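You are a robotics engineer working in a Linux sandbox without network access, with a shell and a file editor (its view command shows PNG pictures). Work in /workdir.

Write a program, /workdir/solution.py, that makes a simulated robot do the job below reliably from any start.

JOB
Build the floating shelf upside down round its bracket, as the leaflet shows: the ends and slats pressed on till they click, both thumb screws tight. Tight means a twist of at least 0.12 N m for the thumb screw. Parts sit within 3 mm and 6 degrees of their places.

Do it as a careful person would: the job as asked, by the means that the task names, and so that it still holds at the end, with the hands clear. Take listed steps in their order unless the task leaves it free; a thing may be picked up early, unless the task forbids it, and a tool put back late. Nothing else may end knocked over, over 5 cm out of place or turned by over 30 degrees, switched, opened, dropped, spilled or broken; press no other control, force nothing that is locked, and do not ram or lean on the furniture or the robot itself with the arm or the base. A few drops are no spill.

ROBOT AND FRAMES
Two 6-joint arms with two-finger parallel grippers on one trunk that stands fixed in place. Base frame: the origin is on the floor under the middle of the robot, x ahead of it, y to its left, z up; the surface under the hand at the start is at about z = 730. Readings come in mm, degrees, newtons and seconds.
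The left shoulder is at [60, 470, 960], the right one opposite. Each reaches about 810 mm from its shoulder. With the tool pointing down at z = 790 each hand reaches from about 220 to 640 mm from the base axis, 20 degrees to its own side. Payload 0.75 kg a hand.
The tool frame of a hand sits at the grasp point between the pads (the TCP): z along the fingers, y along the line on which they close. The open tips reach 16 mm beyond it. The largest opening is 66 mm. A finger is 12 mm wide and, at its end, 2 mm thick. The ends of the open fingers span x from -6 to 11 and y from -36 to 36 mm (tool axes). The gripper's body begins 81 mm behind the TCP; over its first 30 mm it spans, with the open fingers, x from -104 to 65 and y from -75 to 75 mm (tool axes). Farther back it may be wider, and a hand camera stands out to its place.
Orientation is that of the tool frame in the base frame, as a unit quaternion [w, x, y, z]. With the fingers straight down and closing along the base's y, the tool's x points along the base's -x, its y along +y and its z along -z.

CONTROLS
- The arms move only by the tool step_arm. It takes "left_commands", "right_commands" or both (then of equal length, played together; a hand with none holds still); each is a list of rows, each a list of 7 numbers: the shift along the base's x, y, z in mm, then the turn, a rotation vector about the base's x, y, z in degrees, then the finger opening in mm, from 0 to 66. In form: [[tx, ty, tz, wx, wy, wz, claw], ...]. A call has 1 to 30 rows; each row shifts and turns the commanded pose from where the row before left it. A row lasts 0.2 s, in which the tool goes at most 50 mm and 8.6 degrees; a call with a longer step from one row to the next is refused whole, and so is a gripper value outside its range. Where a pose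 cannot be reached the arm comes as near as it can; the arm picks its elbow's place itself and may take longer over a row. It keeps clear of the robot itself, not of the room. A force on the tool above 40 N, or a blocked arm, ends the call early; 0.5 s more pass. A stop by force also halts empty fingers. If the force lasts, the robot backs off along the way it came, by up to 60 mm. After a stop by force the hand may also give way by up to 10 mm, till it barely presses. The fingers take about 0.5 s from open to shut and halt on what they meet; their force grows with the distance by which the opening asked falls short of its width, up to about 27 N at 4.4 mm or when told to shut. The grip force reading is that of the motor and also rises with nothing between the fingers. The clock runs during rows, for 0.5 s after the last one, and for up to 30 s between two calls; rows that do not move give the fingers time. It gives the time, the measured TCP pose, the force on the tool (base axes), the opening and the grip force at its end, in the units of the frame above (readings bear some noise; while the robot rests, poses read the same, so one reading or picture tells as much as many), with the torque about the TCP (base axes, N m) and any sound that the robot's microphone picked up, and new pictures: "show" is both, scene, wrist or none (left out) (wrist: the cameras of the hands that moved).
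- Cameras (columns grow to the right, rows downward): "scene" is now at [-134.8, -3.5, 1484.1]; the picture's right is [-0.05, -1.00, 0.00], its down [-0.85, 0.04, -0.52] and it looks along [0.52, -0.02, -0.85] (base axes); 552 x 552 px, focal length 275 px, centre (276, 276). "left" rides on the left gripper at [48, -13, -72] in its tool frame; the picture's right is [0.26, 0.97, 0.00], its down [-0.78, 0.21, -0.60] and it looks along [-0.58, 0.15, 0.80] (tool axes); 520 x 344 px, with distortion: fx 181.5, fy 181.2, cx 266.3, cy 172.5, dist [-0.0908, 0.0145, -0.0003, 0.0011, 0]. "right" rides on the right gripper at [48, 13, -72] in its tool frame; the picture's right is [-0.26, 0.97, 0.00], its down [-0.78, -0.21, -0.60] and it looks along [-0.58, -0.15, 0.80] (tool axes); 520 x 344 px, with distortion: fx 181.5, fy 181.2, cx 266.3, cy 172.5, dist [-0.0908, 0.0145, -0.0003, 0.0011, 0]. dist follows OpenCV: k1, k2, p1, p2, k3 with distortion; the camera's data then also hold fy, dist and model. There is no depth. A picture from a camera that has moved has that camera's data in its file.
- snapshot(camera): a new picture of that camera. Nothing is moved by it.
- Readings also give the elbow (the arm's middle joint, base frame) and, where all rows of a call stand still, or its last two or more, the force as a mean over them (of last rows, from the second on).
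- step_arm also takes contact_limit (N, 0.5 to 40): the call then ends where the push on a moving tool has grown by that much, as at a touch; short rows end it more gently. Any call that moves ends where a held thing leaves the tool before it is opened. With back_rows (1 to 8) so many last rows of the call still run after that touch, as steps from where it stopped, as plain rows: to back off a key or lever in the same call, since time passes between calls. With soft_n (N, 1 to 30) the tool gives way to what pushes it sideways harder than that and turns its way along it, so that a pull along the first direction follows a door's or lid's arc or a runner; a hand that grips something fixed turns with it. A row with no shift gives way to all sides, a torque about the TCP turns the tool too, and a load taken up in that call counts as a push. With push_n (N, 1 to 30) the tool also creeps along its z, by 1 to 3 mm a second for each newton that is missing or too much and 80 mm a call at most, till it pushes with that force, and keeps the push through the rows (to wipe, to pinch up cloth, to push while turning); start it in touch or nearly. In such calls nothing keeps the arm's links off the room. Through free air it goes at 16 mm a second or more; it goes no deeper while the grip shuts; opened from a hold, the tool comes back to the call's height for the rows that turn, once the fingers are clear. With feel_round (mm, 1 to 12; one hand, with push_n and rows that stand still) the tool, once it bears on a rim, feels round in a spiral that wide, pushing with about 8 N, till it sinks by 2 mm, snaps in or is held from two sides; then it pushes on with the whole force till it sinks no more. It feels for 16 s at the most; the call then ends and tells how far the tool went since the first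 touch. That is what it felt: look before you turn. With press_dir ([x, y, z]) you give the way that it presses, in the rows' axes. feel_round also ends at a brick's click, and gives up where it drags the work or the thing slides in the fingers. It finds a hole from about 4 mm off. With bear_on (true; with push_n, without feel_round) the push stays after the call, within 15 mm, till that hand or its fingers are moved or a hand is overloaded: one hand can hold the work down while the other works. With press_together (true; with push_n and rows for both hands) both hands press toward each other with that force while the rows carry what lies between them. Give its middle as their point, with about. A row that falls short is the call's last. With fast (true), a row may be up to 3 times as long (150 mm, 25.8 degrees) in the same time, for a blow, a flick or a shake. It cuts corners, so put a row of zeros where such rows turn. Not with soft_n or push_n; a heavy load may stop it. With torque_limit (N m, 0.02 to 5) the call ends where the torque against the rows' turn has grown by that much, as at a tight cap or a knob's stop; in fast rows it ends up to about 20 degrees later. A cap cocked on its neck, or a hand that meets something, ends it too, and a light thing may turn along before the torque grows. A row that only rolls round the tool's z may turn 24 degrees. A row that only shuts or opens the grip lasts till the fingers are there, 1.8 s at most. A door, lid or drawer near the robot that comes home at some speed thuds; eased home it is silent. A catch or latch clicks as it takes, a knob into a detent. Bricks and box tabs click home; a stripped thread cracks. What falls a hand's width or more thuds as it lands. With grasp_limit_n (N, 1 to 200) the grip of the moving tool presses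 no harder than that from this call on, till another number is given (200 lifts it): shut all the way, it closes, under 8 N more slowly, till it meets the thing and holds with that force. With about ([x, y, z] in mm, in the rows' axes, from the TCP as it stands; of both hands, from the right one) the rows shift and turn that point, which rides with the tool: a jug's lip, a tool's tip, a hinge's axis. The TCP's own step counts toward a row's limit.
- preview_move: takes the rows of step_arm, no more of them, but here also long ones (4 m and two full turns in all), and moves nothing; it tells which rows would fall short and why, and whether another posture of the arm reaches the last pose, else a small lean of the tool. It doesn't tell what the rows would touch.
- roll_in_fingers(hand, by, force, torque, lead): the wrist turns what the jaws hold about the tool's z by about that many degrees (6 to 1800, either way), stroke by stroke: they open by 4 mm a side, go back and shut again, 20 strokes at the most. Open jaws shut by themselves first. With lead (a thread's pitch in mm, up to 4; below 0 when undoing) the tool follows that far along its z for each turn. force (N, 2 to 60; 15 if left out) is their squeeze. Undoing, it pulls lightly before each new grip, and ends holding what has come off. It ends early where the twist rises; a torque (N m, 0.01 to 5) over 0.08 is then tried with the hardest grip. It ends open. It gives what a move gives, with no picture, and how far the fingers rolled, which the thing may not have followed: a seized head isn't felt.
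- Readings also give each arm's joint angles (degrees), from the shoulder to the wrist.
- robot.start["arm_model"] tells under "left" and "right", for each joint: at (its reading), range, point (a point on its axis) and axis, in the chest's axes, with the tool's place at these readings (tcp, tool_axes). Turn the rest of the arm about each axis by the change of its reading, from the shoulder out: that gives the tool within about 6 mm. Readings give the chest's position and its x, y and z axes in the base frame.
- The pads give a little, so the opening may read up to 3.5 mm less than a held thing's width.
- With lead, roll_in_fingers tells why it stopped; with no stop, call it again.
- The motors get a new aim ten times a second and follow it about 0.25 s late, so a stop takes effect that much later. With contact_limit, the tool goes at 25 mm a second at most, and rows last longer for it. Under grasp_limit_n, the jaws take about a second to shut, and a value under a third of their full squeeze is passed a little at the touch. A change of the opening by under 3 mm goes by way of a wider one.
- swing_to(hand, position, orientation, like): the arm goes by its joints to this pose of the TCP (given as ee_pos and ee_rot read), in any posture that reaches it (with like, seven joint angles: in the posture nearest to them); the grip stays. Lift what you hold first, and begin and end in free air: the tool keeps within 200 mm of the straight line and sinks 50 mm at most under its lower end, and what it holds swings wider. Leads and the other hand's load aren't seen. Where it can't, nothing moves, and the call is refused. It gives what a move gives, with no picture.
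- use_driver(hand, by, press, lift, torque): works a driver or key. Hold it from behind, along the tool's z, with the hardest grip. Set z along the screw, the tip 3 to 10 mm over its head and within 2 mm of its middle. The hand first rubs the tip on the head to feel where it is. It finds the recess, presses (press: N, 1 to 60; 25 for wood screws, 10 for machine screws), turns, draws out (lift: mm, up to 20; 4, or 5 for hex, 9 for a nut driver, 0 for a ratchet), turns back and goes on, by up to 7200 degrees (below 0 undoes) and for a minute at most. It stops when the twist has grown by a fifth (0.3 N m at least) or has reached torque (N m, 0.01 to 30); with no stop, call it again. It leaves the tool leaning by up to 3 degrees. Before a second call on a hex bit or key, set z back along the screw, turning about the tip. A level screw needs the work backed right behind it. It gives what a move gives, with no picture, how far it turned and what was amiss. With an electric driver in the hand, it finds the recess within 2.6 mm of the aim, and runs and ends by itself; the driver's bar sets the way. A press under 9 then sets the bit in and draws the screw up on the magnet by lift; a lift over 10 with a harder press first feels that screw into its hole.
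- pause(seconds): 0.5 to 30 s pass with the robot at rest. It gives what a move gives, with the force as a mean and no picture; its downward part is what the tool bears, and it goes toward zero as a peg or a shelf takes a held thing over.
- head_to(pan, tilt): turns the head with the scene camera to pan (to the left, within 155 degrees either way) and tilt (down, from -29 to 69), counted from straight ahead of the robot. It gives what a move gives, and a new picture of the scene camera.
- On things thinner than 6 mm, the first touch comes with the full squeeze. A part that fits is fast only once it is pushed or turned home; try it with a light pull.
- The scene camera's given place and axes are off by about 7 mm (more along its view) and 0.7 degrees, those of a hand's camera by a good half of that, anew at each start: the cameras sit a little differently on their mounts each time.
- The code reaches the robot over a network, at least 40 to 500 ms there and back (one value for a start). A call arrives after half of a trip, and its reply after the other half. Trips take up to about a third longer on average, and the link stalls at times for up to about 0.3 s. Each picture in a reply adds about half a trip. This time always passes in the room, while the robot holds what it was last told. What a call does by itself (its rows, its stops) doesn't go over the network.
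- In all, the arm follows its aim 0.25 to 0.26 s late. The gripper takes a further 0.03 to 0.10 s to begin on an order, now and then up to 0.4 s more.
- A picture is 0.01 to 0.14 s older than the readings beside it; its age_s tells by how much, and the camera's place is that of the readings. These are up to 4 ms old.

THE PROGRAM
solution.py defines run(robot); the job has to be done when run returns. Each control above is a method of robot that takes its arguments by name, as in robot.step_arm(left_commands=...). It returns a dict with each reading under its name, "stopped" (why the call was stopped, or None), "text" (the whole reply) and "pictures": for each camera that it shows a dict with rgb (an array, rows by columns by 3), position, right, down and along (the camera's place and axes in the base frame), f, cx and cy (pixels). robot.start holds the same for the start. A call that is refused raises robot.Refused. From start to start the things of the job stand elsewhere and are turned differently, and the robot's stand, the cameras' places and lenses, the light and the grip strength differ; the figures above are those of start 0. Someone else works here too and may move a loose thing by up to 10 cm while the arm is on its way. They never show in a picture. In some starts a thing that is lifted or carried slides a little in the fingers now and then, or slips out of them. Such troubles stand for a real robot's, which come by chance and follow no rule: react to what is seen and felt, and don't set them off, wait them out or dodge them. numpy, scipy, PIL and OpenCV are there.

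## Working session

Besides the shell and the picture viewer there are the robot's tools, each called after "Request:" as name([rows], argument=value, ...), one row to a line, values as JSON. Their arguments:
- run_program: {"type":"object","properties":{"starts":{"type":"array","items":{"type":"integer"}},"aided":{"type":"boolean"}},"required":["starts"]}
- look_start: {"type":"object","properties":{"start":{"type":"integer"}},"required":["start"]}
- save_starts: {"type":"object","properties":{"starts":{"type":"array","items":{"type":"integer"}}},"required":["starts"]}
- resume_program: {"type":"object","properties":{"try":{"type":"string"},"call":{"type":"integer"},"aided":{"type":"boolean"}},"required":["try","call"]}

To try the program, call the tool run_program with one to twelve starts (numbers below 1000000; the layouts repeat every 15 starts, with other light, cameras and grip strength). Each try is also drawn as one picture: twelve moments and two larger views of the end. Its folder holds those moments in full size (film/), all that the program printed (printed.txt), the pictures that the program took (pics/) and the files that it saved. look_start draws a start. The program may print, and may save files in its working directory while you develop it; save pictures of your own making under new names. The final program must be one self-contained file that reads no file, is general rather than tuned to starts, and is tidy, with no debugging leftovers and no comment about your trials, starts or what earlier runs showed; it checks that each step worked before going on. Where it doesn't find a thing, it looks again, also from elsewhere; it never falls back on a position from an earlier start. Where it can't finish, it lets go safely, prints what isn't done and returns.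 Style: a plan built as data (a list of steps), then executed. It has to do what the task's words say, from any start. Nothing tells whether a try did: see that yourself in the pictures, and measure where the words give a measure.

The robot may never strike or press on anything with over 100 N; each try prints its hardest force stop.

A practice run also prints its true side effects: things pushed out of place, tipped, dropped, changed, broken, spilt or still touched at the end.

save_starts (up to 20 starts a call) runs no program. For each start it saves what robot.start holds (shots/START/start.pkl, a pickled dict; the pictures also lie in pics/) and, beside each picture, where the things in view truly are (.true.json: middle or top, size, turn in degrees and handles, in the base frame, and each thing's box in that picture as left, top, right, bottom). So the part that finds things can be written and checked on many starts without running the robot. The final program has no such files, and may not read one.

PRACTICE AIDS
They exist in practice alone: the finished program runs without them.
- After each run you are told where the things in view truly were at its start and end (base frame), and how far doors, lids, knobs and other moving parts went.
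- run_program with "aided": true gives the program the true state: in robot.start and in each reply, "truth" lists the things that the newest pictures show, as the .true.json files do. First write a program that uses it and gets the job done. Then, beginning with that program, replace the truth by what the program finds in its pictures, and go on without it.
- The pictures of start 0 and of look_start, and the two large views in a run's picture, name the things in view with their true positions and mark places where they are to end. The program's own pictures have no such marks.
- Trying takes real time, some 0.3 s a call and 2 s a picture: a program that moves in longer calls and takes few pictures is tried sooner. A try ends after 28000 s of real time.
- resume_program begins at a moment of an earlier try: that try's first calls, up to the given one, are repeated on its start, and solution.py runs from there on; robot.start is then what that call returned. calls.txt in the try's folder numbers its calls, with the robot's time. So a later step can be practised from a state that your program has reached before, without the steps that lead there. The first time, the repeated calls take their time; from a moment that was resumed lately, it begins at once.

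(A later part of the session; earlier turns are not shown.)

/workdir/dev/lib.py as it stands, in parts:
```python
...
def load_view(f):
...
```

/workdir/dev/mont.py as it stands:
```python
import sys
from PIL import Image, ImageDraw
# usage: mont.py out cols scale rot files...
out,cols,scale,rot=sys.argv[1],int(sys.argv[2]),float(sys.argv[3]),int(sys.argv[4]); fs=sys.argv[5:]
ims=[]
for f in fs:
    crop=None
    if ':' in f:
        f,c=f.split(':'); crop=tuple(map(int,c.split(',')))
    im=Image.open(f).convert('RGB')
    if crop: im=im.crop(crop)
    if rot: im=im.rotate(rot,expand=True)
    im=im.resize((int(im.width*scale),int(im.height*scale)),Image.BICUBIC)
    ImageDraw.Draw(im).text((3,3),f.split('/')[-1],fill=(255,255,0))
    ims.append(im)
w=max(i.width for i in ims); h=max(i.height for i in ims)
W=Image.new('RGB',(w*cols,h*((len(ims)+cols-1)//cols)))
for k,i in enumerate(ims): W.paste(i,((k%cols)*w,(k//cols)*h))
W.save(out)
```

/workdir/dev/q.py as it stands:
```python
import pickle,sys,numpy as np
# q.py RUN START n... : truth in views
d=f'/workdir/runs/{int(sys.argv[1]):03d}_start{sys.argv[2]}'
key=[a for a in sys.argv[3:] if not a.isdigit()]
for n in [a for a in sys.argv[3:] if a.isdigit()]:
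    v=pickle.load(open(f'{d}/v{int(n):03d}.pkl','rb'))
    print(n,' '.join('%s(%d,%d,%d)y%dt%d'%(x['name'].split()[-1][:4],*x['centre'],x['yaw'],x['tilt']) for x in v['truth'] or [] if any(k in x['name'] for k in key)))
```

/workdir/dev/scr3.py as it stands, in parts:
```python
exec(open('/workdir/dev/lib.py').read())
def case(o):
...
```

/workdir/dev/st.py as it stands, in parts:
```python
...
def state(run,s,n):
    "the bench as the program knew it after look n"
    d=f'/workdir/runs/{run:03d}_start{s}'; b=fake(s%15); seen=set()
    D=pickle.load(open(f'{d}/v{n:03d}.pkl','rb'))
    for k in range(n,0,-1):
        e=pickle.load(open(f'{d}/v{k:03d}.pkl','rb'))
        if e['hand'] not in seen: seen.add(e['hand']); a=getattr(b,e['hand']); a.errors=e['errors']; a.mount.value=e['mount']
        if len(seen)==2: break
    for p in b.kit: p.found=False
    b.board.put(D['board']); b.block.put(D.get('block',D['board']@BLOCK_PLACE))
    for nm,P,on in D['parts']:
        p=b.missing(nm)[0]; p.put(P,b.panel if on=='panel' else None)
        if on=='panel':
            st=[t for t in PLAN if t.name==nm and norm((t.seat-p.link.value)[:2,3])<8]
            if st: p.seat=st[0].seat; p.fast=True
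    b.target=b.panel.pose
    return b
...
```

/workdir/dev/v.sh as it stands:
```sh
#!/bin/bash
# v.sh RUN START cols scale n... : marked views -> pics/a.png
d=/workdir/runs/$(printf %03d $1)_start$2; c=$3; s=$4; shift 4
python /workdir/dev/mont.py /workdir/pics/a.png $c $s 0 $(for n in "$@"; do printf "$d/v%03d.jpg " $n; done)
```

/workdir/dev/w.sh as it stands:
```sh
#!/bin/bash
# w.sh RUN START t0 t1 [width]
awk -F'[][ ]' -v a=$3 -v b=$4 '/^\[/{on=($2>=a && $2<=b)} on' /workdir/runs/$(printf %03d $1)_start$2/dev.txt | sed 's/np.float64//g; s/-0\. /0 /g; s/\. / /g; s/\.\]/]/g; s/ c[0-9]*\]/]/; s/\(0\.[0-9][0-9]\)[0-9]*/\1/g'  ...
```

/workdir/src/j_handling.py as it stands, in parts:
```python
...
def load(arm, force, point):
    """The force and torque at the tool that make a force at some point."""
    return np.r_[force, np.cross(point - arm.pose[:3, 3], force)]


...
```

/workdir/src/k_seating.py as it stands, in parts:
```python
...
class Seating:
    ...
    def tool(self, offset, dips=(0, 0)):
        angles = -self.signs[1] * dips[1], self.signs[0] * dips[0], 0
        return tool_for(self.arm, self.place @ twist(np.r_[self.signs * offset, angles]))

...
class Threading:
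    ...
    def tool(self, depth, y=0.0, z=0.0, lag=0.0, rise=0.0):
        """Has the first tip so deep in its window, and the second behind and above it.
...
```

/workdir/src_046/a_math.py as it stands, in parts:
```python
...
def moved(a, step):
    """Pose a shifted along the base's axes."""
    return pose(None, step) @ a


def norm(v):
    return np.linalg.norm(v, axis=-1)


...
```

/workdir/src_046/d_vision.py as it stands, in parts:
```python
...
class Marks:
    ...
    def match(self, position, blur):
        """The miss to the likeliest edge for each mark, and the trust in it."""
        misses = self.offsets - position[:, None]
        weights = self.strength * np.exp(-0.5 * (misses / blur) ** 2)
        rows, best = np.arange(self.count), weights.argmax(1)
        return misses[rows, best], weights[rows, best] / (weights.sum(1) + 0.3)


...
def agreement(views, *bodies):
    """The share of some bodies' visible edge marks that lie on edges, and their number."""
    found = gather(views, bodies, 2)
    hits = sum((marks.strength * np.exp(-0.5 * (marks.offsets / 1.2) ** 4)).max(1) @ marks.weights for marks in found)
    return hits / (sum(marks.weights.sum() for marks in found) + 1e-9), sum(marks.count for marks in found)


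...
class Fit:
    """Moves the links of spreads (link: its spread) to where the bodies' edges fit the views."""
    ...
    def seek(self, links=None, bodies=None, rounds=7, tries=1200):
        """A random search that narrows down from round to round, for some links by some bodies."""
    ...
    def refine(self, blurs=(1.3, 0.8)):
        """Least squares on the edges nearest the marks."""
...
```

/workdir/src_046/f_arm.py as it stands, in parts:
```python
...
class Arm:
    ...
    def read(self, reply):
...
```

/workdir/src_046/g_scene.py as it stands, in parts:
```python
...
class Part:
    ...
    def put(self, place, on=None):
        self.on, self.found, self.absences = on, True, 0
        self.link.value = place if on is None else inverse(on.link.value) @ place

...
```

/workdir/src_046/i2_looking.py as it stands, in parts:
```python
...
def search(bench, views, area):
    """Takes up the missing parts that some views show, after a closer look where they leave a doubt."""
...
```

```bash
cd /workdir && export OMP_NUM_THREADS=1 OPENBLAS_NUM_THREADS=1 && dev/w.sh 47 220 770 832 230; dev/w.sh 47 220 905 975 230; dev/v.sh 47 220 3 0.66 132 133 134 135 136 137
```

```text
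[777]  look 130 r 0.1s [0.7 0 0.7 -0.1 0.1 -0.1] P0.76/218 B0.63/302 bracket:0.80/131[0.3 0.1 0 0 0 0.2] E[-7.7 1.3 0.5] t0.0/0
[781]  look 131 r 0.1s [-0.4 -0.8 0 0.1 0.1 -0.2] P0.77/123 B0.58/201 bracket:0.61/220[-1.2 1.3 0 0 0 1] E[-7.9 32.5 0.5] t0.0/0
[781]  look 132 r 0.1s [-0.3 -0.1 -0.1 0 0.1 -0] P0.85/123 B0.58/197 bracket:0.68/221[-0.2 0 0 0 0 0] E[-8 28.1 0.5] t0.0/0
[784]  look 133 r 0.1s [-0.2 -0.5 0 -0.1 0.1 0] P0.75/116 B0.70/181 bracket:0.55/214[-0.4 0.1 0 0 0 -0.1] E[-8.4 28.2 0.5] t0.0/0
[789] at bracket [0.5 0.7 -0.52 0.17 -0.03 -0.18]
[790] width 3.30 33.50
[792]  look 134 r 0.2s [-0.1 -0.3 -0.2 -0.1 0.1 -0.1] P0.78/139 B0.70/171 bracket:0.56/129[-0.4 0.1 -0.6 0 0.7 0.1] E[-8.5 29.2 -0.5] t1.1/1
[794]  look 135 r 0.2s [0 0 -0.1 -0.1 0.2 -0] P0.80/212 B0.69/169 panel:0.80/212[0.8 -0.4 0 0 0 -0.1] E[-6 1.2 0] t0.0/0 bracket:0.56/127[-0.1 2.8 -0.4 1.9 0.2 0] E[-8.2 31.2 0] t4.6/3
[797]  look 136 r 0.3s [0.1 -0.2 0.2 -0.1 0 -0] P0.75/148 B0.55/169 panel:0.75/148[-0.7 0.1 0 0 0 0] E[-6.7 1.3 0] t0.0/0 bracket:0.65/128[0 -6.7 1.2 -2.8 0 -0.1] E[-8.6 24.6 -0.5] t4.6/4
[800]  look 137 r 0.3s [-0.2 -0.7 0.3 0 0.1 -0] P0.81/128 B0.61/167 panel:0.81/128[0.1 -0.2 0 0 0 -0] E[-6.6 1 0] t0.0/0 bracket:0.51/131[0.1 -0.1 0.4 -0.4 -0.5 0.2] E[-9 25.4 1.2] t3.7/4
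[814]  look 138 r 0.2s [-0.3 0.1 0.6 -0.1 -0.1 -0.1] P0.53/136 B0.65/136 panel:0.53/136[5.3 0.6 0 0 0 0.9] E[-4.4 0.6 0] t0.0/0 bracket:0.63/120[0.1 -0.4 -0.1 -0.3 0.1 -0.3] E[-8.2 25.5 1.2] t3.8/5
[814] bracket 0 [-0.07 -4.94] [-53.83 1.23 6.43 0.53 3.76 1.29] b(431,-56,770)y-88t5 p(489,-31,763)y-88t0
[816]  look 139 r 0.3s [0.1 0.2 -0.5 -0.1 0.1 -0.1] P0.76/132 B0.62/169 panel:0.76/132[-1.6 0 0 0 0 0.6] E[-7 0.6 0] t0.0/0 bracket:0.51/131[-0.1 0.2 -0.2 0 0.3 0.2] E[-8.1 25.2 1.1] t4.5/5
[818]  look 140 r 0.3s [-0.3 -0.2 0.2 -0.1 -0.1 -0.1] P0.72/134 B0.40/170 panel:0.72/134[-0.5 0.4 0 0 0 -0.1] E[-7.5 1 0] t0.0/0 bracket:0.54/129[0 0.6 0 0.2 0.1 0.4] E[-9.1 26.4 1.8] t3.9/4
[832]  look 141 r 0.2s [-0.1 -0.3 0.6 0 0 -0.1] P0.69/138 B0.63/143 panel:0.69/138[0.7 -0.1 0 0 0 0.5] E[-6.8 0.9 0] t0.0/0 bracket:0.59/116[0 -0.1 -0.3 0.6 0.4 -0.5] E[-9 25 -0.1] t4.8/5
[832] bracket 0 [1.3 -3.28] [-52.54 -0.38 3.17 0.88 4.76 1.23] b(432,-59,768)y-87t5 p(490,-31,763)y-88t0
[908]  look 153 r 0.3s [-0.2 -0.2 0.5 0 0 0] P0.65/140 B0.66/160 panel:0.65/140[1.4 0.4 0 0 0 1.6] E[-7.7 1.8 0] t0.0/0 bracket:0.54/124[0.2 -0.4 0.2 -0.1 -0.2 -0.4] E[-11.9 30.4 -1.4] t4.3/5
[908] bracket 0 [-0.35 -1.54] [-52.4 3.32 2.83 0.33 4.27 0.32] b(443,-64,769)y-83t5 p(499,-31,763)y-83t0
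[910] TROUBLE slide the bracket through the spar the bracket's arms did not go through the windows 
[916]  look 154 r 0.2s [-0.1 -0.2 0.1 -0.1 0 -0.1] P0.71/226 B0.56/196 bracket:0.55/127[-0.4 1 -0.4 1.2 0.9 0.3] E[-11.8 30.2 -1.1] t5.2/5
[919]  look 155 r 0.2s [0 -0.5 0.4 0 0.1 0] P0.73/149 B0.61/180 bracket:0.55/128[0 0.3 0.3 -1.5 0.2 0.1] E[-8.8 31.5 -1.5] t1.3/2
[921]  look 156 r 0.1s [-0.1 -0.3 0.8 -0.1 -0.1 0] P0.65/155 B0.72/180 bracket:0.54/131[-0.1 -0.2 0.2 0.3 -0.1 -0.2] E[-8.3 31.3 -0.9] t0.4/1
[923]  look 157 r 0.3s [0.1 0 0.6 0 0.1 0.1] P0.73/162 B0.72/176 bracket:0.46/127[0.2 0.3 0.4 -0.5 -0.5 0.5] E[-7.9 31.6 -0.8] t0.8/1
[933]  look 158 r 0.1s [-0.1 0.1 0.2 -0.1 0 -0.1] P0.70/89 B0.57/204 bracket:0.52/256[0 0.4 0 0 0 -0.4] E[-8.1 31.4 0.5] t0.0/0
[933]  look 159 r 0.2s [0.1 0 -0.1 -0.1 0 -0] P0.70/89 B0.58/204 bracket:0.61/259[0 -0.1 0 0 0 0.1] E[-7.8 16.9 0.5] t0.0/0
[939] STEP make sure of the panel's place
[944]  look 160 r 0.1s [0.8 0.1 -0.2 -0.1 0 0] P0.76/289 B0.60/288 
[948]  look 161 r 0.2s [0 0.5 0.4 0 0.1 0] P0.73/272 B0.54/258 
[953]  look 162 r 0.2s [0.1 0.1 0.3 0 0.1 0.2] P0.72/247 B0.67/253 
[953] confirm [0.23 0.26 0.38 0.39 0.32 0.7 0.7 0.43 0.37 0.37 0.31 0.25 0.23]
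[953] STEP slide the bracket through the spar
[953] LEG bracket 2.42 right Stop [-48 -20 28 -118 118 19] [483.73 -30.03 749.3] 7.15
[960]  look 163 r 0.2s [-0.5 0 0.1 0.1 0.1 0.1] P0.81/278 B0.52/111 bracket:0.52/158[0.6 -0.9 0 0 0 0.2] E[-6.4 15.7 0.5] t0.0/0
[960]  look 164 r 0.2s [-0.3 0.1 0.2 0 0 -0] P0.81/278 B0.54/105 bracket:0.76/187[0.1 -0.1 0 0 0 0] E[-6.4 0.5 0.5] t0.0/0
[964]  look 165 r 0.2s [0.3 0.5 0.7 0 0.1 0.1] P0.69/189 B0.55/202 bracket:0.64/239[-0.6 0.8 0 0 0 -0.3] E[-7 1.2 0.5] t0.0/0
[967]  look 166 r 0.2s [-0.2 0 0.3 0 -0.1 0] P0.78/167 B0.55/157 bracket:0.67/238[0.3 -0.1 0 0 0 0.3] E[-6.7 1.1 0.5] t0.0/0
[971] at bracket [-0.72 0.6 1 -0.18 -0.03 -0.11]
[972] width 3.50 32.80
[975]  look 167 r 0.2s [0 0.4 0 0.1 0 -0] P0.67/208 B0.62/153 bracket:0.74/107[0.2 -0.1 0 0 -0.2 -0.1] E[-7.2 1.9 0.2] t0.6/0
```

View /workdir/pics/a.png

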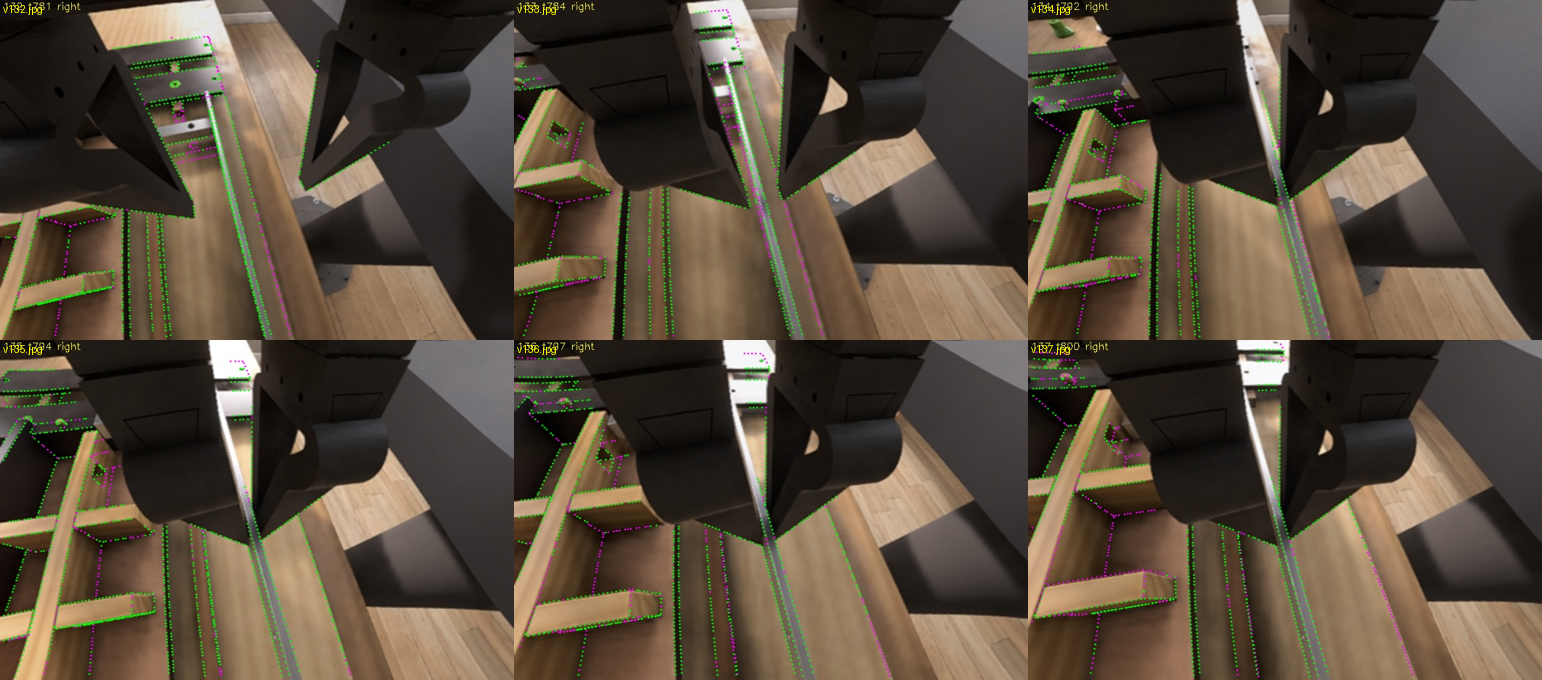

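```bash
cd /workdir && export OMP_NUM_THREADS=1 OPENBLAS_NUM_THREADS=1 && cat > dev/mv.py <<'EOF'
import glob,re,pickle,sys,numpy as np
# picks in which the true part moved between the looks
N=0; C=[]
for d in sorted(sum([glob.glob(f'runs/{r:03d}_start*') for r in range(int(sys.argv[1]),int(sys.argv[2])+1)],[])):
    try: L=open(d+'/dev.txt').read().split('\n')
    except: continue
    name=None
    for l in L:
        if (m:=re.search(r'\] LEG ([a-z ]+) [\d.]+ ',l)): name=m[1]; S=[]; N+=1
        elif name and (m:=re.match(r'\[(\d+) c\d+\]  look (\d+) .*?'+name+r':([\d.]+)/(\d+)\[.*?\] E\[(.*?)\]',l)):
            v=pickle.load(open(f'{d}/v{int(m[2]):03d}.pkl','rb')); E=np.array(m[5].split(),float)
            P=[p for n,p,on in v['parts'] if n==name]; T=[x for x in v['truth'] if dict(end='end piece').get(name,name) in x['name']]
            S.append((int(m[2]),float(m[3]),E))
        elif name and ('] at ' in l or 'TROUBLE' in l):
            if S and (np.linalg.norm((S[-1][2]-S[0][2])[:2])>4.5 or len(S)>3 or 'TROUBLE' in l):
                print(d[5:],name,'TROUBLE' if 'TROUBLE' in l else 'at',*['v%d:%.2f(%d,%d)'%(n,a,*E[:2]) for n,a,E in S])
            name=None
print(N)
EOF
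python dev/mv.py 41 47 | cut -c1-170
```

```text
041_start35 thumb screw at v197:0.00(210,310) v198:0.64(0,-12) v199:0.55(0,-12)
041_start37 thumb screw at v35:0.60(-1,7) v36:0.68(0,7) v37:0.75(0,7) v38:0.51(0,7)
041_start37 thumb screw at v48:0.79(0,7) v49:0.79(0,6) v50:0.42(0,6) v51:0.52(2,6)
041_start40 thumb screw TROUBLE v189:0.90(-13,0) v190:0.78(-14,0) v191:0.02(-93,-42) v192:0.13(-110,-49)
041_start41 drilled slat TROUBLE v210:0.03(-10,18) v211:0.53(-10,18) v212:0.02(-10,18) v213:0.40(-17,18)
041_start41 drilled slat TROUBLE v214:0.00(-18,18) v215:0.64(-11,18) v216:0.64(-10,18) v217:0.64(-10,18) v218:0.01(-10,17) v219:0.45(-16,16)
041_start41 drilled slat TROUBLE v220:0.00(-16,16) v221:0.07(-17,16) v222:0.95(-2,16) v223:0.00(-2,16) v224:0.97(-13,16)
041_start41 drilled slat TROUBLE v225:0.82(-16,16) v226:0.04(-16,16) v227:0.96(-9,16) v228:0.01(-9,16) v229:0.58(-17,16)
041_start41 drilled slat TROUBLE v230:0.00(-16,15) v231:0.07(-17,15) v232:0.95(-4,15) v233:0.00(-4,15) v234:0.97(-11,15)
041_start42 thumb screw TROUBLE v152:0.61(-10,-13) v153:0.57(-10,-13) v154:0.31(-10,-13)
041_start43 spar TROUBLE v74:0.34(-10,5)
041_start43 spar TROUBLE v206:0.22(-12,-1) v207:0.35(2,6)
041_start43 spar at v264:0.25(-10,3) v265:0.43(-3,11) v266:0.24(-4,11) v267:0.82(-10,5) v268:0.84(-10,5)
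041_start43 thumb screw TROUBLE v448:0.35(-22,2)
042_start46 rib at v29:0.70(-6,-4) v30:0.41(-9,-3) v31:0.80(-6,-3) v32:0.69(-6,-3)
043_start37 plain slat at v239:0.54(-3,15) v240:0.36(-3,15) v241:0.58(-1,11) v242:0.54(-1,11)
043_start37 thumb screw at v328:0.88(-2,6) v329:0.60(-3,6) v330:0.55(-3,7) v331:0.61(-2,5)
043_start41 thumb screw TROUBLE v169:0.64(-4,9) v170:0.21(-4,9) v171:0.74(0,7) v172:0.01(79,64)
043_start43 spar at v36:0.12(15,0) v37:0.32(1,2) v38:0.40(1,3) v39:0.86(-11,5) v40:0.94(-10,4)
043_start43 drilled slat at v157:0.16(-5,-7) v158:0.57(-1,2) v159:0.46(-1,3) v160:0.90(-10,4) v161:0.86(-10,4)
043_start43 drilled slat at v176:0.63(-10,-35) v177:0.32(-10,-36) v178:0.48(-9,-49) v179:0.51(-9,-49)
043_start43 drilled slat TROUBLE v206:0.31(-16,9)
043_start43 drilled slat at v244:0.39(-11,3) v245:0.51(-11,3) v246:0.77(-11,1) v247:0.71(-12,1)
043_start43 drilled slat at v248:0.25(-3,-1) v249:0.37(-12,0) v250:0.72(-11,1) v251:0.84(-11,3) v252:0.77(-11,2)
043_start43 drilled slat at v253:0.24(-8,0) v254:0.41(-13,0) v255:0.36(-12,0) v256:0.77(-11,4) v257:0.79(-11,4)
043_start43 drilled slat at v258:0.26(66,-18) v259:0.46(50,-16) v260:0.32(50,-15) v261:0.40(57,-15) v262:0.36(57,-15) v263:0.50(57,-20)
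043_start43 drilled slat TROUBLE v264:0.45(53,-21) v265:0.57(48,-21) v266:0.12(48,-22) v267:0.20(45,-30)
043_start46 end at v93:0.75(-6,-7) v94:0.30(-7,-8) v95:0.86(-7,-4) v96:0.75(-7,-4)
043_start47 thumb screw at v216:0.75(-15,-5) v217:0.90(-14,-7) v218:0.79(-14,-7) v219:0.79(-14,-7)
043_start55 thumb screw at v169:0.00(371,221) v170:0.62(5,-1) v171:0.54(5,0)
044_start1002 spar at v131:0.46(-2,-19) v132:0.63(-2,-19) v133:0.85(-1,-28) v134:0.48(-1,-28)
044_start1008 end at v92:0.57(-26,0) v93:0.26(-26,1) v94:0.51(-21,5) v95:0.53(-22,5)
044_start1008 drilled slat at v209:0.94(-21,6) v210:0.71(-21,6) v211:0.47(-22,5) v212:0.91(-18,5)
044_start1008 drilled slat TROUBLE v216:0.51(-34,4) v217:0.06(-34,4) v218:0.33(-29,-1)
044_start1014 thumb screw at v246:0.26(-8,0) v247:0.84(-24,0) v248:0.14(-26,0) v249:0.63(-19,-2) v250:0.50(-19,-2)
044_start1014 thumb screw at v293:0.74(-13,2) v294:0.65(-13,1) v295:0.61(-14,2) v296:0.66(-14,2)
044_start38 bracket at v402:0.52(6,-11) v403:0.34(5,-12) v404:0.45(5,-7) v405:0.51(5,-7)
044_start43 spar at v30:0.08(17,-3) v31:0.15(13,1) v32:0.27(13,1) v33:0.42(4,1) v34:0.35(4,1) v35:0.58(-12,2)
044_start43 spar at v94:0.50(-9,16) v95:0.73(-9,4) v96:0.67(-9,4) v97:0.83(-9,4)
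044_start45 bracket at v35:0.70(0,-1) v36:0.62(1,0) v37:0.72(1,-3) v38:0.73(0,-3)
045_start2001 spar at v73:0.60(-12,4) v74:0.51(-12,3) v75:0.61(-12,0) v76:0.66(-12,2) v77:0.72(-12,2)
045_start2002 thumb screw at v199:0.85(13,0) v200:0.71(14,-1) v201:0.56(14,0) v202:0.64(15,0)
045_start2003 plain slat at v190:0.86(5,-13) v191:0.46(6,-13) v192:0.58(9,-14) v193:0.44(9,-14) v194:0.66(9,-24)
045_start2003 plain slat at v198:0.90(4,-23) v199:0.62(4,-23) v200:0.81(8,-22) v201:0.73(8,-22)
045_start2003 plain slat at v205:0.65(13,-22) v206:0.48(10,-22) v207:0.61(9,-16) v208:0.52(9,-16) v209:0.65(9,-8)
045_start2008 spar TROUBLE v61:0.22(31,-6) v62:0.19(30,-7) v63:0.35(23,-6)
045_start2008 thumb screw at v222:0.63(0,-3) v223:0.65(1,-3) v224:0.74(0,-4) v225:0.78(1,-4)
045_start61 thumb screw at v153:0.78(-5,-14) v154:0.55(-5,-13) v155:0.60(-6,-11) v156:0.62(-6,-11)
045_start69 thumb screw at v172:0.69(4,-20) v173:0.66(4,-19) v174:0.39(5,-19) v175:0.48(6,-20)
045_start70 drilled slat TROUBLE v150:0.92(8,-2) v151:0.25(8,-2) v152:0.82(10,-10) v153:0.71(11,-11)
045_start70 drilled slat at v157:0.75(8,-6) v158:0.91(7,-2) v159:0.40(6,-1) v160:0.89(11,0) v161:0.66(11,0)
046_start2002 thumb screw TROUBLE v245:0.23(22,4)
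046_start3001 bracket at v113:0.61(13,12) v114:0.61(13,11) v115:0.69(13,8) v116:0.59(13,8)
047_start210 end at v101:0.76(25,1) v102:0.79(25,1) v103:0.74(25,1) v104:0.76(25,1)
047_start210 plain slat at v140:0.23(22,12) v141:0.68(22,-5) v142:0.09(21,-5) v143:0.75(16,0) v144:0.69(16,0)
047_start213 thumb screw at v157:0.72(9,3) v158:0.40(10,1) v159:0.78(10,0) v160:0.77(9,0)
047_start214 thumb screw at v282:0.43(5,3) v283:0.46(4,4) v284:0.53(2,3) v285:0.49(2,3)
047_start218 plain slat at v191:0.40(6,2) v192:0.86(3,10) v193:0.35(3,9) v194:0.79(7,6) v195:0.81(7,5)
047_start218 drilled slat at v205:0.58(10,2) v206:0.70(0,2) v207:0.20(0,2) v208:0.77(11,6) v209:0.77(11,5)
047_start220 bracket at v35:0.81(-5,1) v36:0.83(-6,1) v37:0.77(-6,1) v38:0.84(-6,0)
047_start220 bracket at v130:0.80(-7,1) v131:0.61(-7,32) v132:0.68(-8,28) v133:0.55(-8,28)
047_start220 bracket at v163:0.52(-6,15) v164:0.76(-6,0) v165:0.64(-7,1) v166:0.67(-6,1)
047_start221 spar at v111:0.61(-7,1) v112:0.46(-7,0) v113:0.46(-7,-1) v114:0.81(-7,0) v115:0.90(-7,1)
047_start223 spar at v36:0.19(24,-3) v37:0.35(12,-3) v38:0.19(12,-3) v39:0.63(-7,0) v40:0.76(-6,1)
047_start223 drilled slat TROUBLE v209:0.32(-94,-57)
047_start223 drilled slat TROUBLE v238:0.22(304,358)
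047_start223 drilled slat TROUBLE v248:0.21(320,358)
047_start223 drilled slat TROUBLE v261:0.24(307,359)
047_start223 drilled slat TROUBLE v308:0.25(290,361)
047_start223 drilled slat at v349:0.22(280,-266) v350:0.39(271,-267) v351:0.25(271,-267) v352:0.48(288,-269) v353:0.25(288,-269) v354:0.37(289,-269)
047_start224 thumb screw TROUBLE v32:0.28(68,-57)
1025
```

```bash
cd /workdir && export OMP_NUM_THREADS=1 OPENBLAS_NUM_THREADS=1 && grep -h "found spar" runs/04[1-7]_start{43,223,13,118,2008,2023}/dev.txt 2>/dev/null | head -20; python dev/q.py 47 223 12 14 16 20 30 35 36 37 spar; dev/w.sh 47 223 170 215 200; dev/v.sh 47 223 3 0.66 14 15 16 36 37 39
```

```text
[73 c58] found spar 0.55 [447.67 59.24 755.] 0.00
[955 c498] found spar 0.40 [449.4 -342.95 755.] 0.00
[1323 c696] found spar 0.49 [453.8 -338.61 755.] 0.00
[77 c58] found spar 0.61 [448.94 60.96 755.] 0.00
[71 c58] found spar 0.60 [447.98 60.56 755.] 0.00
[80 c58] found spar 0.56 [452.77 56.81 755.] 0.00
[302 c140] found spar 0.61 [420.49 60.52 759.92] 1.69
[585 c295] found spar 0.78 [576.82 -119.4 755.] 0.00
[74 c58] found spar 0.62 [459.3 51.41 755.] 0.00
[359 c190] found spar 0.72 [429.36 58.89 755.] 0.00
12 spar(460,56,755)y-94t0
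14 spar(460,56,755)y-94t0
16 spar(460,56,755)y-94t0
20 spar(460,56,755)y-94t0
30 spar(460,56,755)y-94t0
35 spar(429,63,755)y-92t1
36 spar(429,63,755)y-92t1
37 spar(429,63,755)y-92t1
[188]  look 32 r 0.2s [0.7 -1 0 -0.2 0 -0.1] P0.88/377 B0.62/107 panel:0.88/377[-0.2 0.7 0 0 0 -0.3] E[-6.3 2.1 0] t0.0/0
[193]  look 33 r 0.1s [-0.8 -0.4 0.2 -0.1 -0.1 -0.1] P0.86/300 B0.54/291 panel:0.86/300[0 0.2 0 0 0 0.2] E[-6.2 2.4 0] t0.0/0
[195]  look 34 r 0.1s [-0.2 0.2 0 0 0 0] P0.82/315 B0.57/236 panel:0.82/315[0.5 0 0 0 0 -0.1] E[-5.8 2.4 0] t0.0/0
[200] at panel [0.62 0.6 0.02 -0.04 -0.03 -0.06]
[201] width 7.90 21.30
[213]  look 35 r 0.1s [-0.6 -0.6 0.1 0 0 -0] P0.81/278 B0.57/226 panel:0.81/278[1.5 -0.2 0 0 0 -0.8] E[-6.1 2.2 0] t0.0/0
[213] STEP set the right rib in its groove
[213] LEG spar 6.00 right Stop [-39 0 24 172 0 54] [583.08 -114.52 739] 89.78
```

View /workdir/pics/a.png

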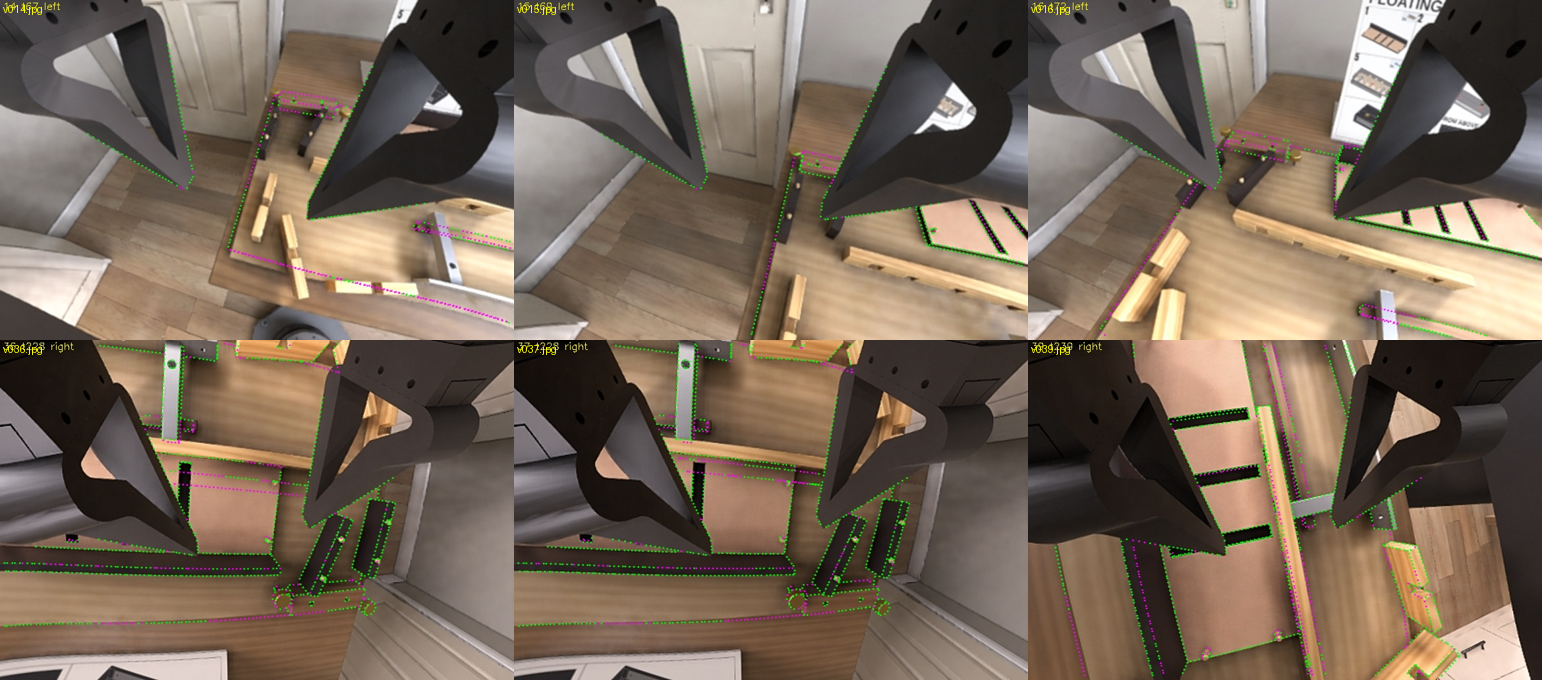

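```bash
cd /workdir && export OMP_NUM_THREADS=1 OPENBLAS_NUM_THREADS=1 && sed -n 60,245p src/d_vision.py
```

```text
        return unit(np.c_[flat, np.ones(len(flat))]) @ self.pose[:3, :3].T

    def sees(self, points, own=None, border=3):
        """Whether each point is in the picture with no body in front of it."""
        camera = self.pose
        local = carry(inverse(camera), points)
        pixels = self.project(local)
        seen = (local[:, 2] > 12) & (pixels > border).all(1) & (pixels < self.size - 1 - border).all(1)
        for body in self.bodies:
            if seen.any():
                back = inverse(body.pose)
                grow = -0.1 if body is own else body.grow
                seen[seen] = ~body.shape.hides(carry(back, camera[:3, 3]), carry(back, points[seen]), grow)
        return seen

    def profiles(self, pixels, normals, reach):
        """How strongly an edge runs across each normal, at each pixel's distance along it."""
        along_x, along_y, scale = self.slopes
        offsets = np.arange(-reach, reach + 1, dtype=np.float32)
        line = (pixels[:, None] + normals[:, None] * offsets[:, None]).astype(np.float32)
        tangent = (normals[:, None, ::-1] * (-1, 1)).astype(np.float32)
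        grids = [line + tangent * side for side in (-1.5, 0, 1.5)]
        gx = sum(cv2.remap(along_x, grid, None, cv2.INTER_LINEAR) for grid in grids) / 3
        gy = sum(cv2.remap(along_y, grid, None, cv2.INTER_LINEAR) for grid in grids) / 3
        nx, ny = normals[:, None, :1], normals[:, None, 1:]
        across, along = norm(gx * nx + gy * ny), norm(gy * nx - gx * ny)
        return np.maximum(across - 0.7 * along, 0), cv2.remap(scale, line, None, cv2.INTER_LINEAR)


class Marks:
    """The points on a body's edges that a view should show, and the edges found near them."""

    def __init__(self, view, body, reach, spacing=MARK_SPACING):
        self.view, self.body = view, body
        place, camera = body.pose, view.pose
        points, steps, owners = body.shape.marks(carry(inverse(place), camera[:3, 3]))
        relative = inverse(camera) @ place
        ends = [view.project(carry(relative, points + steps * side)) for side in (-0.5, 0.5)]
        run = ends[1] - ends[0]
        keep = np.diff(np.floor(np.cumsum(np.minimum(norm(run), spacing)) / spacing + 1e-6), prepend=0) > 0
        keep[keep] = view.sees(carry(place, points[keep]), body)
        self.points, self.count, self.reach = points[keep], int(keep.sum()), reach
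        if not self.count:
            return
        # The marks of one edge err together, so a long edge counts for little more than a short one.
        self.weights = 1 / (1 + np.bincount(owners[keep])[owners[keep]] * spacing / EDGE_WORTH)
        self.pixels = view.project(carry(relative, self.points))
        self.normals = unit(run[keep][:, ::-1] * (-1, 1))
        power, scale = view.profiles(self.pixels, self.normals, reach + 1)
        before, middle, after = power[:, :-2], power[:, 1:-1], power[:, 2:]
        peak = (middle > before) & (middle >= after)
        self.offsets = np.arange(-reach, reach + 1) + peak * (after - before) / (
            2 * np.maximum(2 * middle - before - after, 1e-6))
        contrast = (middle * scale[:, 1:-1]) ** 2
        self.strength = peak * contrast / (contrast + 0.045 ** 2)

    def linearise(self, columns):
        """Each mark's shift along its normal so far, and its rate for each free link."""
        camera = self.view.pose
        world = carry(self.body.pose, self.points)
        local = carry(inverse(camera), world)
        here = self.view.project(local)
        slope = np.stack([((self.view.project(local + 0.01 * axis) - here) * self.normals).sum(1)
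                          for axis in (X, Y, Z)], 1) * 100 @ camera[:3, :3].T
        rates = np.zeros((self.count, 6 * len(columns)))
        for chain, sign in ((self.body.chain, 1), (self.view.chain, -1)):
            frame = np.eye(4)
            for link in chain:
                frame = frame @ link.value
                if link in columns:
                    pull = slope @ frame[:3, :3]
                    lever = np.radians(np.cross(carry(inverse(frame), world), pull))
                    rates[:, 6 * columns[link]:6 * columns[link] + 6] += sign * np.c_[pull, lever]
        return ((here - self.pixels) * self.normals).sum(1), rates

    def match(self, position, blur):
        """The miss to the likeliest edge for each mark, and the trust in it."""
        misses = self.offsets - position[:, None]
        weights = self.strength * np.exp(-0.5 * (misses / blur) ** 2)
        rows, best = np.arange(self.count), weights.argmax(1)
        return misses[rows, best], weights[rows, best] / (weights.sum(1) + 0.3)


def gather(views, bodies, reach, spacing=MARK_SPACING):
    found = [Marks(view, body, reach, spacing) for view in views for body in view.bodies
             if bodies is None or body in bodies]
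    return [marks for marks in found if marks.count]


def agreement(views, *bodies):
    """The share of some bodies' visible edge marks that lie on edges, and their number."""
    found = gather(views, bodies, 2)
    hits = sum((marks.strength * np.exp(-0.5 * (marks.offsets / 1.2) ** 4)).max(1) @ marks.weights for marks in found)
    return hits / (sum(marks.weights.sum() for marks in found) + 1e-9), sum(marks.count for marks in found)


def as_matrix(spread):
    """A spread is six standard deviations, or a matrix whose columns are the likely steps."""
    spread = np.array(spread, float)
    return spread if spread.ndim == 2 else np.diag(spread)[:, spread > 0]


def seen_from(frame, spread):
    """A spread that is given in the axes of a frame, in those of the frame's parent."""
    axes = frame[:3, :3]
    lever = np.radians(np.cross(frame[:3, 3], axes.T).T)
    return np.block([[axes, lever], [np.zeros((3, 3)), axes]]) @ as_matrix(spread)


class Fit:
    """Moves the links of spreads (link: its spread) to where the bodies' edges fit the views."""

    def __init__(self, views, bodies, spreads):
        self.views, self.bodies = views, bodies
        self.columns = {link: k for k, link in enumerate(spreads)}
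        self.priors = {link: link.value for link in spreads}
        self.scale = block_diag(*map(as_matrix, spreads.values()))
        self.guess = np.zeros(self.scale.shape[1])
        self.covariance = np.eye(len(self.guess))

    def adopt(self, guess):
        self.guess = guess
        for link, step in zip(self.columns, (self.scale @ guess).reshape(-1, 6)):
            link.value = self.priors[link] @ twist(step)

    def undo(self):
        self.adopt(np.zeros(len(self.guess)))

    def doubt(self, link):
        """The covariance that is left for a link."""
        scale = self.scale[6 * self.columns[link]:][:6]
        return scale @ self.covariance @ scale.T

    def seek(self, links=None, bodies=None, rounds=7, tries=1200):
        """A random search that narrows down from round to round, for some links by some bodies."""
        bodies = bodies or self.bodies
        found = gather(self.views, bodies, 1, 6)
        if not found:
            return self
        chosen = np.repeat([link in (links or self.columns) for link in self.columns], 6)
        chosen = np.eye(len(self.guess))[:, self.scale[chosen].any(0)]
        rates = np.concatenate([marks.linearise(self.columns)[1] for marks in found]) @ self.scale @ chosen
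        reach = int(np.clip(3 * np.percentile(norm(rates), 80), 4, 45))
        peaks = np.zeros((len(rates), 4 * reach + 5), np.float32)
        row = 0
        for marks in gather(self.views, bodies, reach, 6):
            cells = np.round(2 * (marks.offsets + reach + 1)).astype(int)
            np.add.at(peaks, (row + np.arange(marks.count)[:, None], cells), marks.strength)
            row += marks.count
        keep = np.unique(np.linspace(0, len(rates) - 1, 500).astype(int))
        rates, peaks = rates[keep].astype(np.float32), peaks[keep]
        weights = np.concatenate([marks.weights for marks in found]).astype(np.float32)
        total, weights = weights.sum(), weights[keep] / weights[keep].sum()
        starts, free = np.arange(len(peaks)) * peaks.shape[1], chosen.shape[1]
        random = np.random.default_rng(0)
        guesses = np.r_[np.zeros((1, free)), random.normal(size=(3 * tries, free)) * 1.2]
        for blur in np.geomspace(max(reach / 9, 1.2), 0.9, rounds):
            kernel = cv2.getGaussianKernel(2 * int(6 * blur) + 1, 2 * blur).astype(np.float32)
            field = cv2.filter2D(peaks, -1, kernel.T / kernel.max(), borderType=cv2.BORDER_CONSTANT)
            field = field / (1 + 0.5 * field)
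            field -= 0.6 * cv2.blur(field, (int(16 * blur) | 1, 1))
            cells = (2 * (guesses.astype(np.float32) @ rates.T + reach + 1) + 0.5).astype(int)
            scores = field.ravel()[cells.clip(0, peaks.shape[1] - 1) + starts] @ weights
            elite = guesses[np.argsort(((guesses + self.guess @ chosen) ** 2).sum(1) / (3 * total) - scores)[:tries // 20]]
            spread = np.linalg.inv(rates.T * weights @ rates / (0.6 * blur) ** 2 + 4 * np.eye(free))
            steps = random.normal(size=(tries, free)) @ np.linalg.cholesky(spread).T
            guesses = np.r_[elite, elite[(random.random(tries) ** 2 * len(elite)).astype(int)] + steps]
        self.adopt(self.guess + chosen @ elite[0])
        return self

    def refine(self, blurs=(1.3, 0.8)):
        """Least squares on the edges nearest the marks."""
        for blur in blurs:
            found = gather(self.views, self.bodies, int(2.5 * blur + 1.5))
            for _ in range(3):
                normal, pull = np.eye(len(self.guess)), -self.guess
                for marks in found:
                    position, rates = marks.linearise(self.columns)
                    rates = rates @ self.scale
                    miss, trust = marks.match(position, blur)
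                    trust = 2 * trust * marks.weights / max(blur, 0.8) ** 2
                    normal += rates.T @ (rates * trust[:, None])
                    pull += rates.T @ (miss * trust)
                self.adopt(self.guess + np.linalg.solve(normal, pull))
        self.covariance = np.linalg.inv(normal)
        return self
```

```bash
cd /workdir && export OMP_NUM_THREADS=1 OPENBLAS_NUM_THREADS=1 && cat > dev/mv2.py <<'EOF'
exec(open('/workdir/dev/lib.py').read())
import re
def say(*a): pass
rng=np.random.default_rng(0); R={}
for d in sorted(glob.glob('runs/047_start*'))+sorted(glob.glob('runs/046_start*'))[:4]:
    name=None
    for l in open(d+'/dev.txt').read().split('\n'):
        if (m:=re.search(r'\] LEG ([a-z ]+) [\d.]+ ',l)): name=m[1]; S=[]
        elif name and (m:=re.match(r'\[(\d+) c\d+\]  look (\d+) .*?'+name+r':([\d.]+)/(\d+)\[.*?\] E\[(.*?)\]',l)): S.append(int(m[2]))
        elif name and ('] at ' in l or 'TROUBLE' in l):
            if len(S)==3 and 'screw' not in name or (S and S[0]==130 and '220' in d):
                n=S[-2]; v=load_view(f'{d}/v{n:03d}.pkl'); ps=[p for p in v.parts if p.name==name]
                p=min(ps,key=lambda p:norm(p.middle-v.tool.value[:3,3])); P=p.pose; out=[]
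                for off in (0,rng.choice([-1,1])*rng.uniform(10,40)):
                    p.put(moved(P,p.length*off)); s0=agreement([v],p)[0]
                    axis=np.eye(3)[np.argmax(p.shape.high-p.shape.low)]
                    Fit([v],[p],{p.link:np.r_[25*axis+0.7*(axis==0)*(1,1,0),0,0,0.5]}).seek().refine()
                    out+=[agreement([v],p)[0]-s0,(p.pose-P)[:3,3]@p.length]
                R.setdefault(name.split()[-1],[]).append(out)
                if out[0]>0.04: print(d[5:],n,name,np.round(out,2))
            name=None
for k,A in R.items():
    A=np.array(A); print(k,len(A),'true-place gains',np.percentile(A[:,0],[50,90,100]),'| shifted: back within 3mm',(abs(A[:,3])<3).mean(),'gain pct',np.percentile(A[:,2],[10,25,50]),'gain>.06',(A[:,2]>.06).mean())
EOF
timeout 560 python dev/mv2.py
```

```text
047_start202 91 spar [ 0.07  3.11  0.16 35.79]
047_start221 131 bracket [0.06 3.59 0.22 3.13]
046_start2002 114 spar [ 0.06 -0.01  0.04 35.4 ]
bracket 23 true-place gains [-0.    0.01  0.06] | shifted: back within 3mm 0.30434782608695654 gain pct [0.02 0.04 0.1 ] gain>.06 0.6956521739130435
rib 69 true-place gains [0.   0.   0.02] | shifted: back within 3mm 0.36231884057971014 gain pct [0.01 0.08 0.13] gain>.06 0.782608695652174
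spar 19 true-place gains [0.   0.03 0.07] | shifted: back within 3mm 0.2631578947368421 gain pct [-0.02  0.    0.02] gain>.06 0.15789473684210525
end 53 true-place gains [0.   0.01 0.02] | shifted: back within 3mm 0.24528301886792453 gain pct [0.01 0.03 0.07] gain>.06 0.5471698113207547
slat 38 true-place gains [0.   0.01 0.02] | shifted: back within 3mm 0.21052631578947367 gain pct [-0.01  0.01  0.05] gain>.06 0.39473684210526316
```

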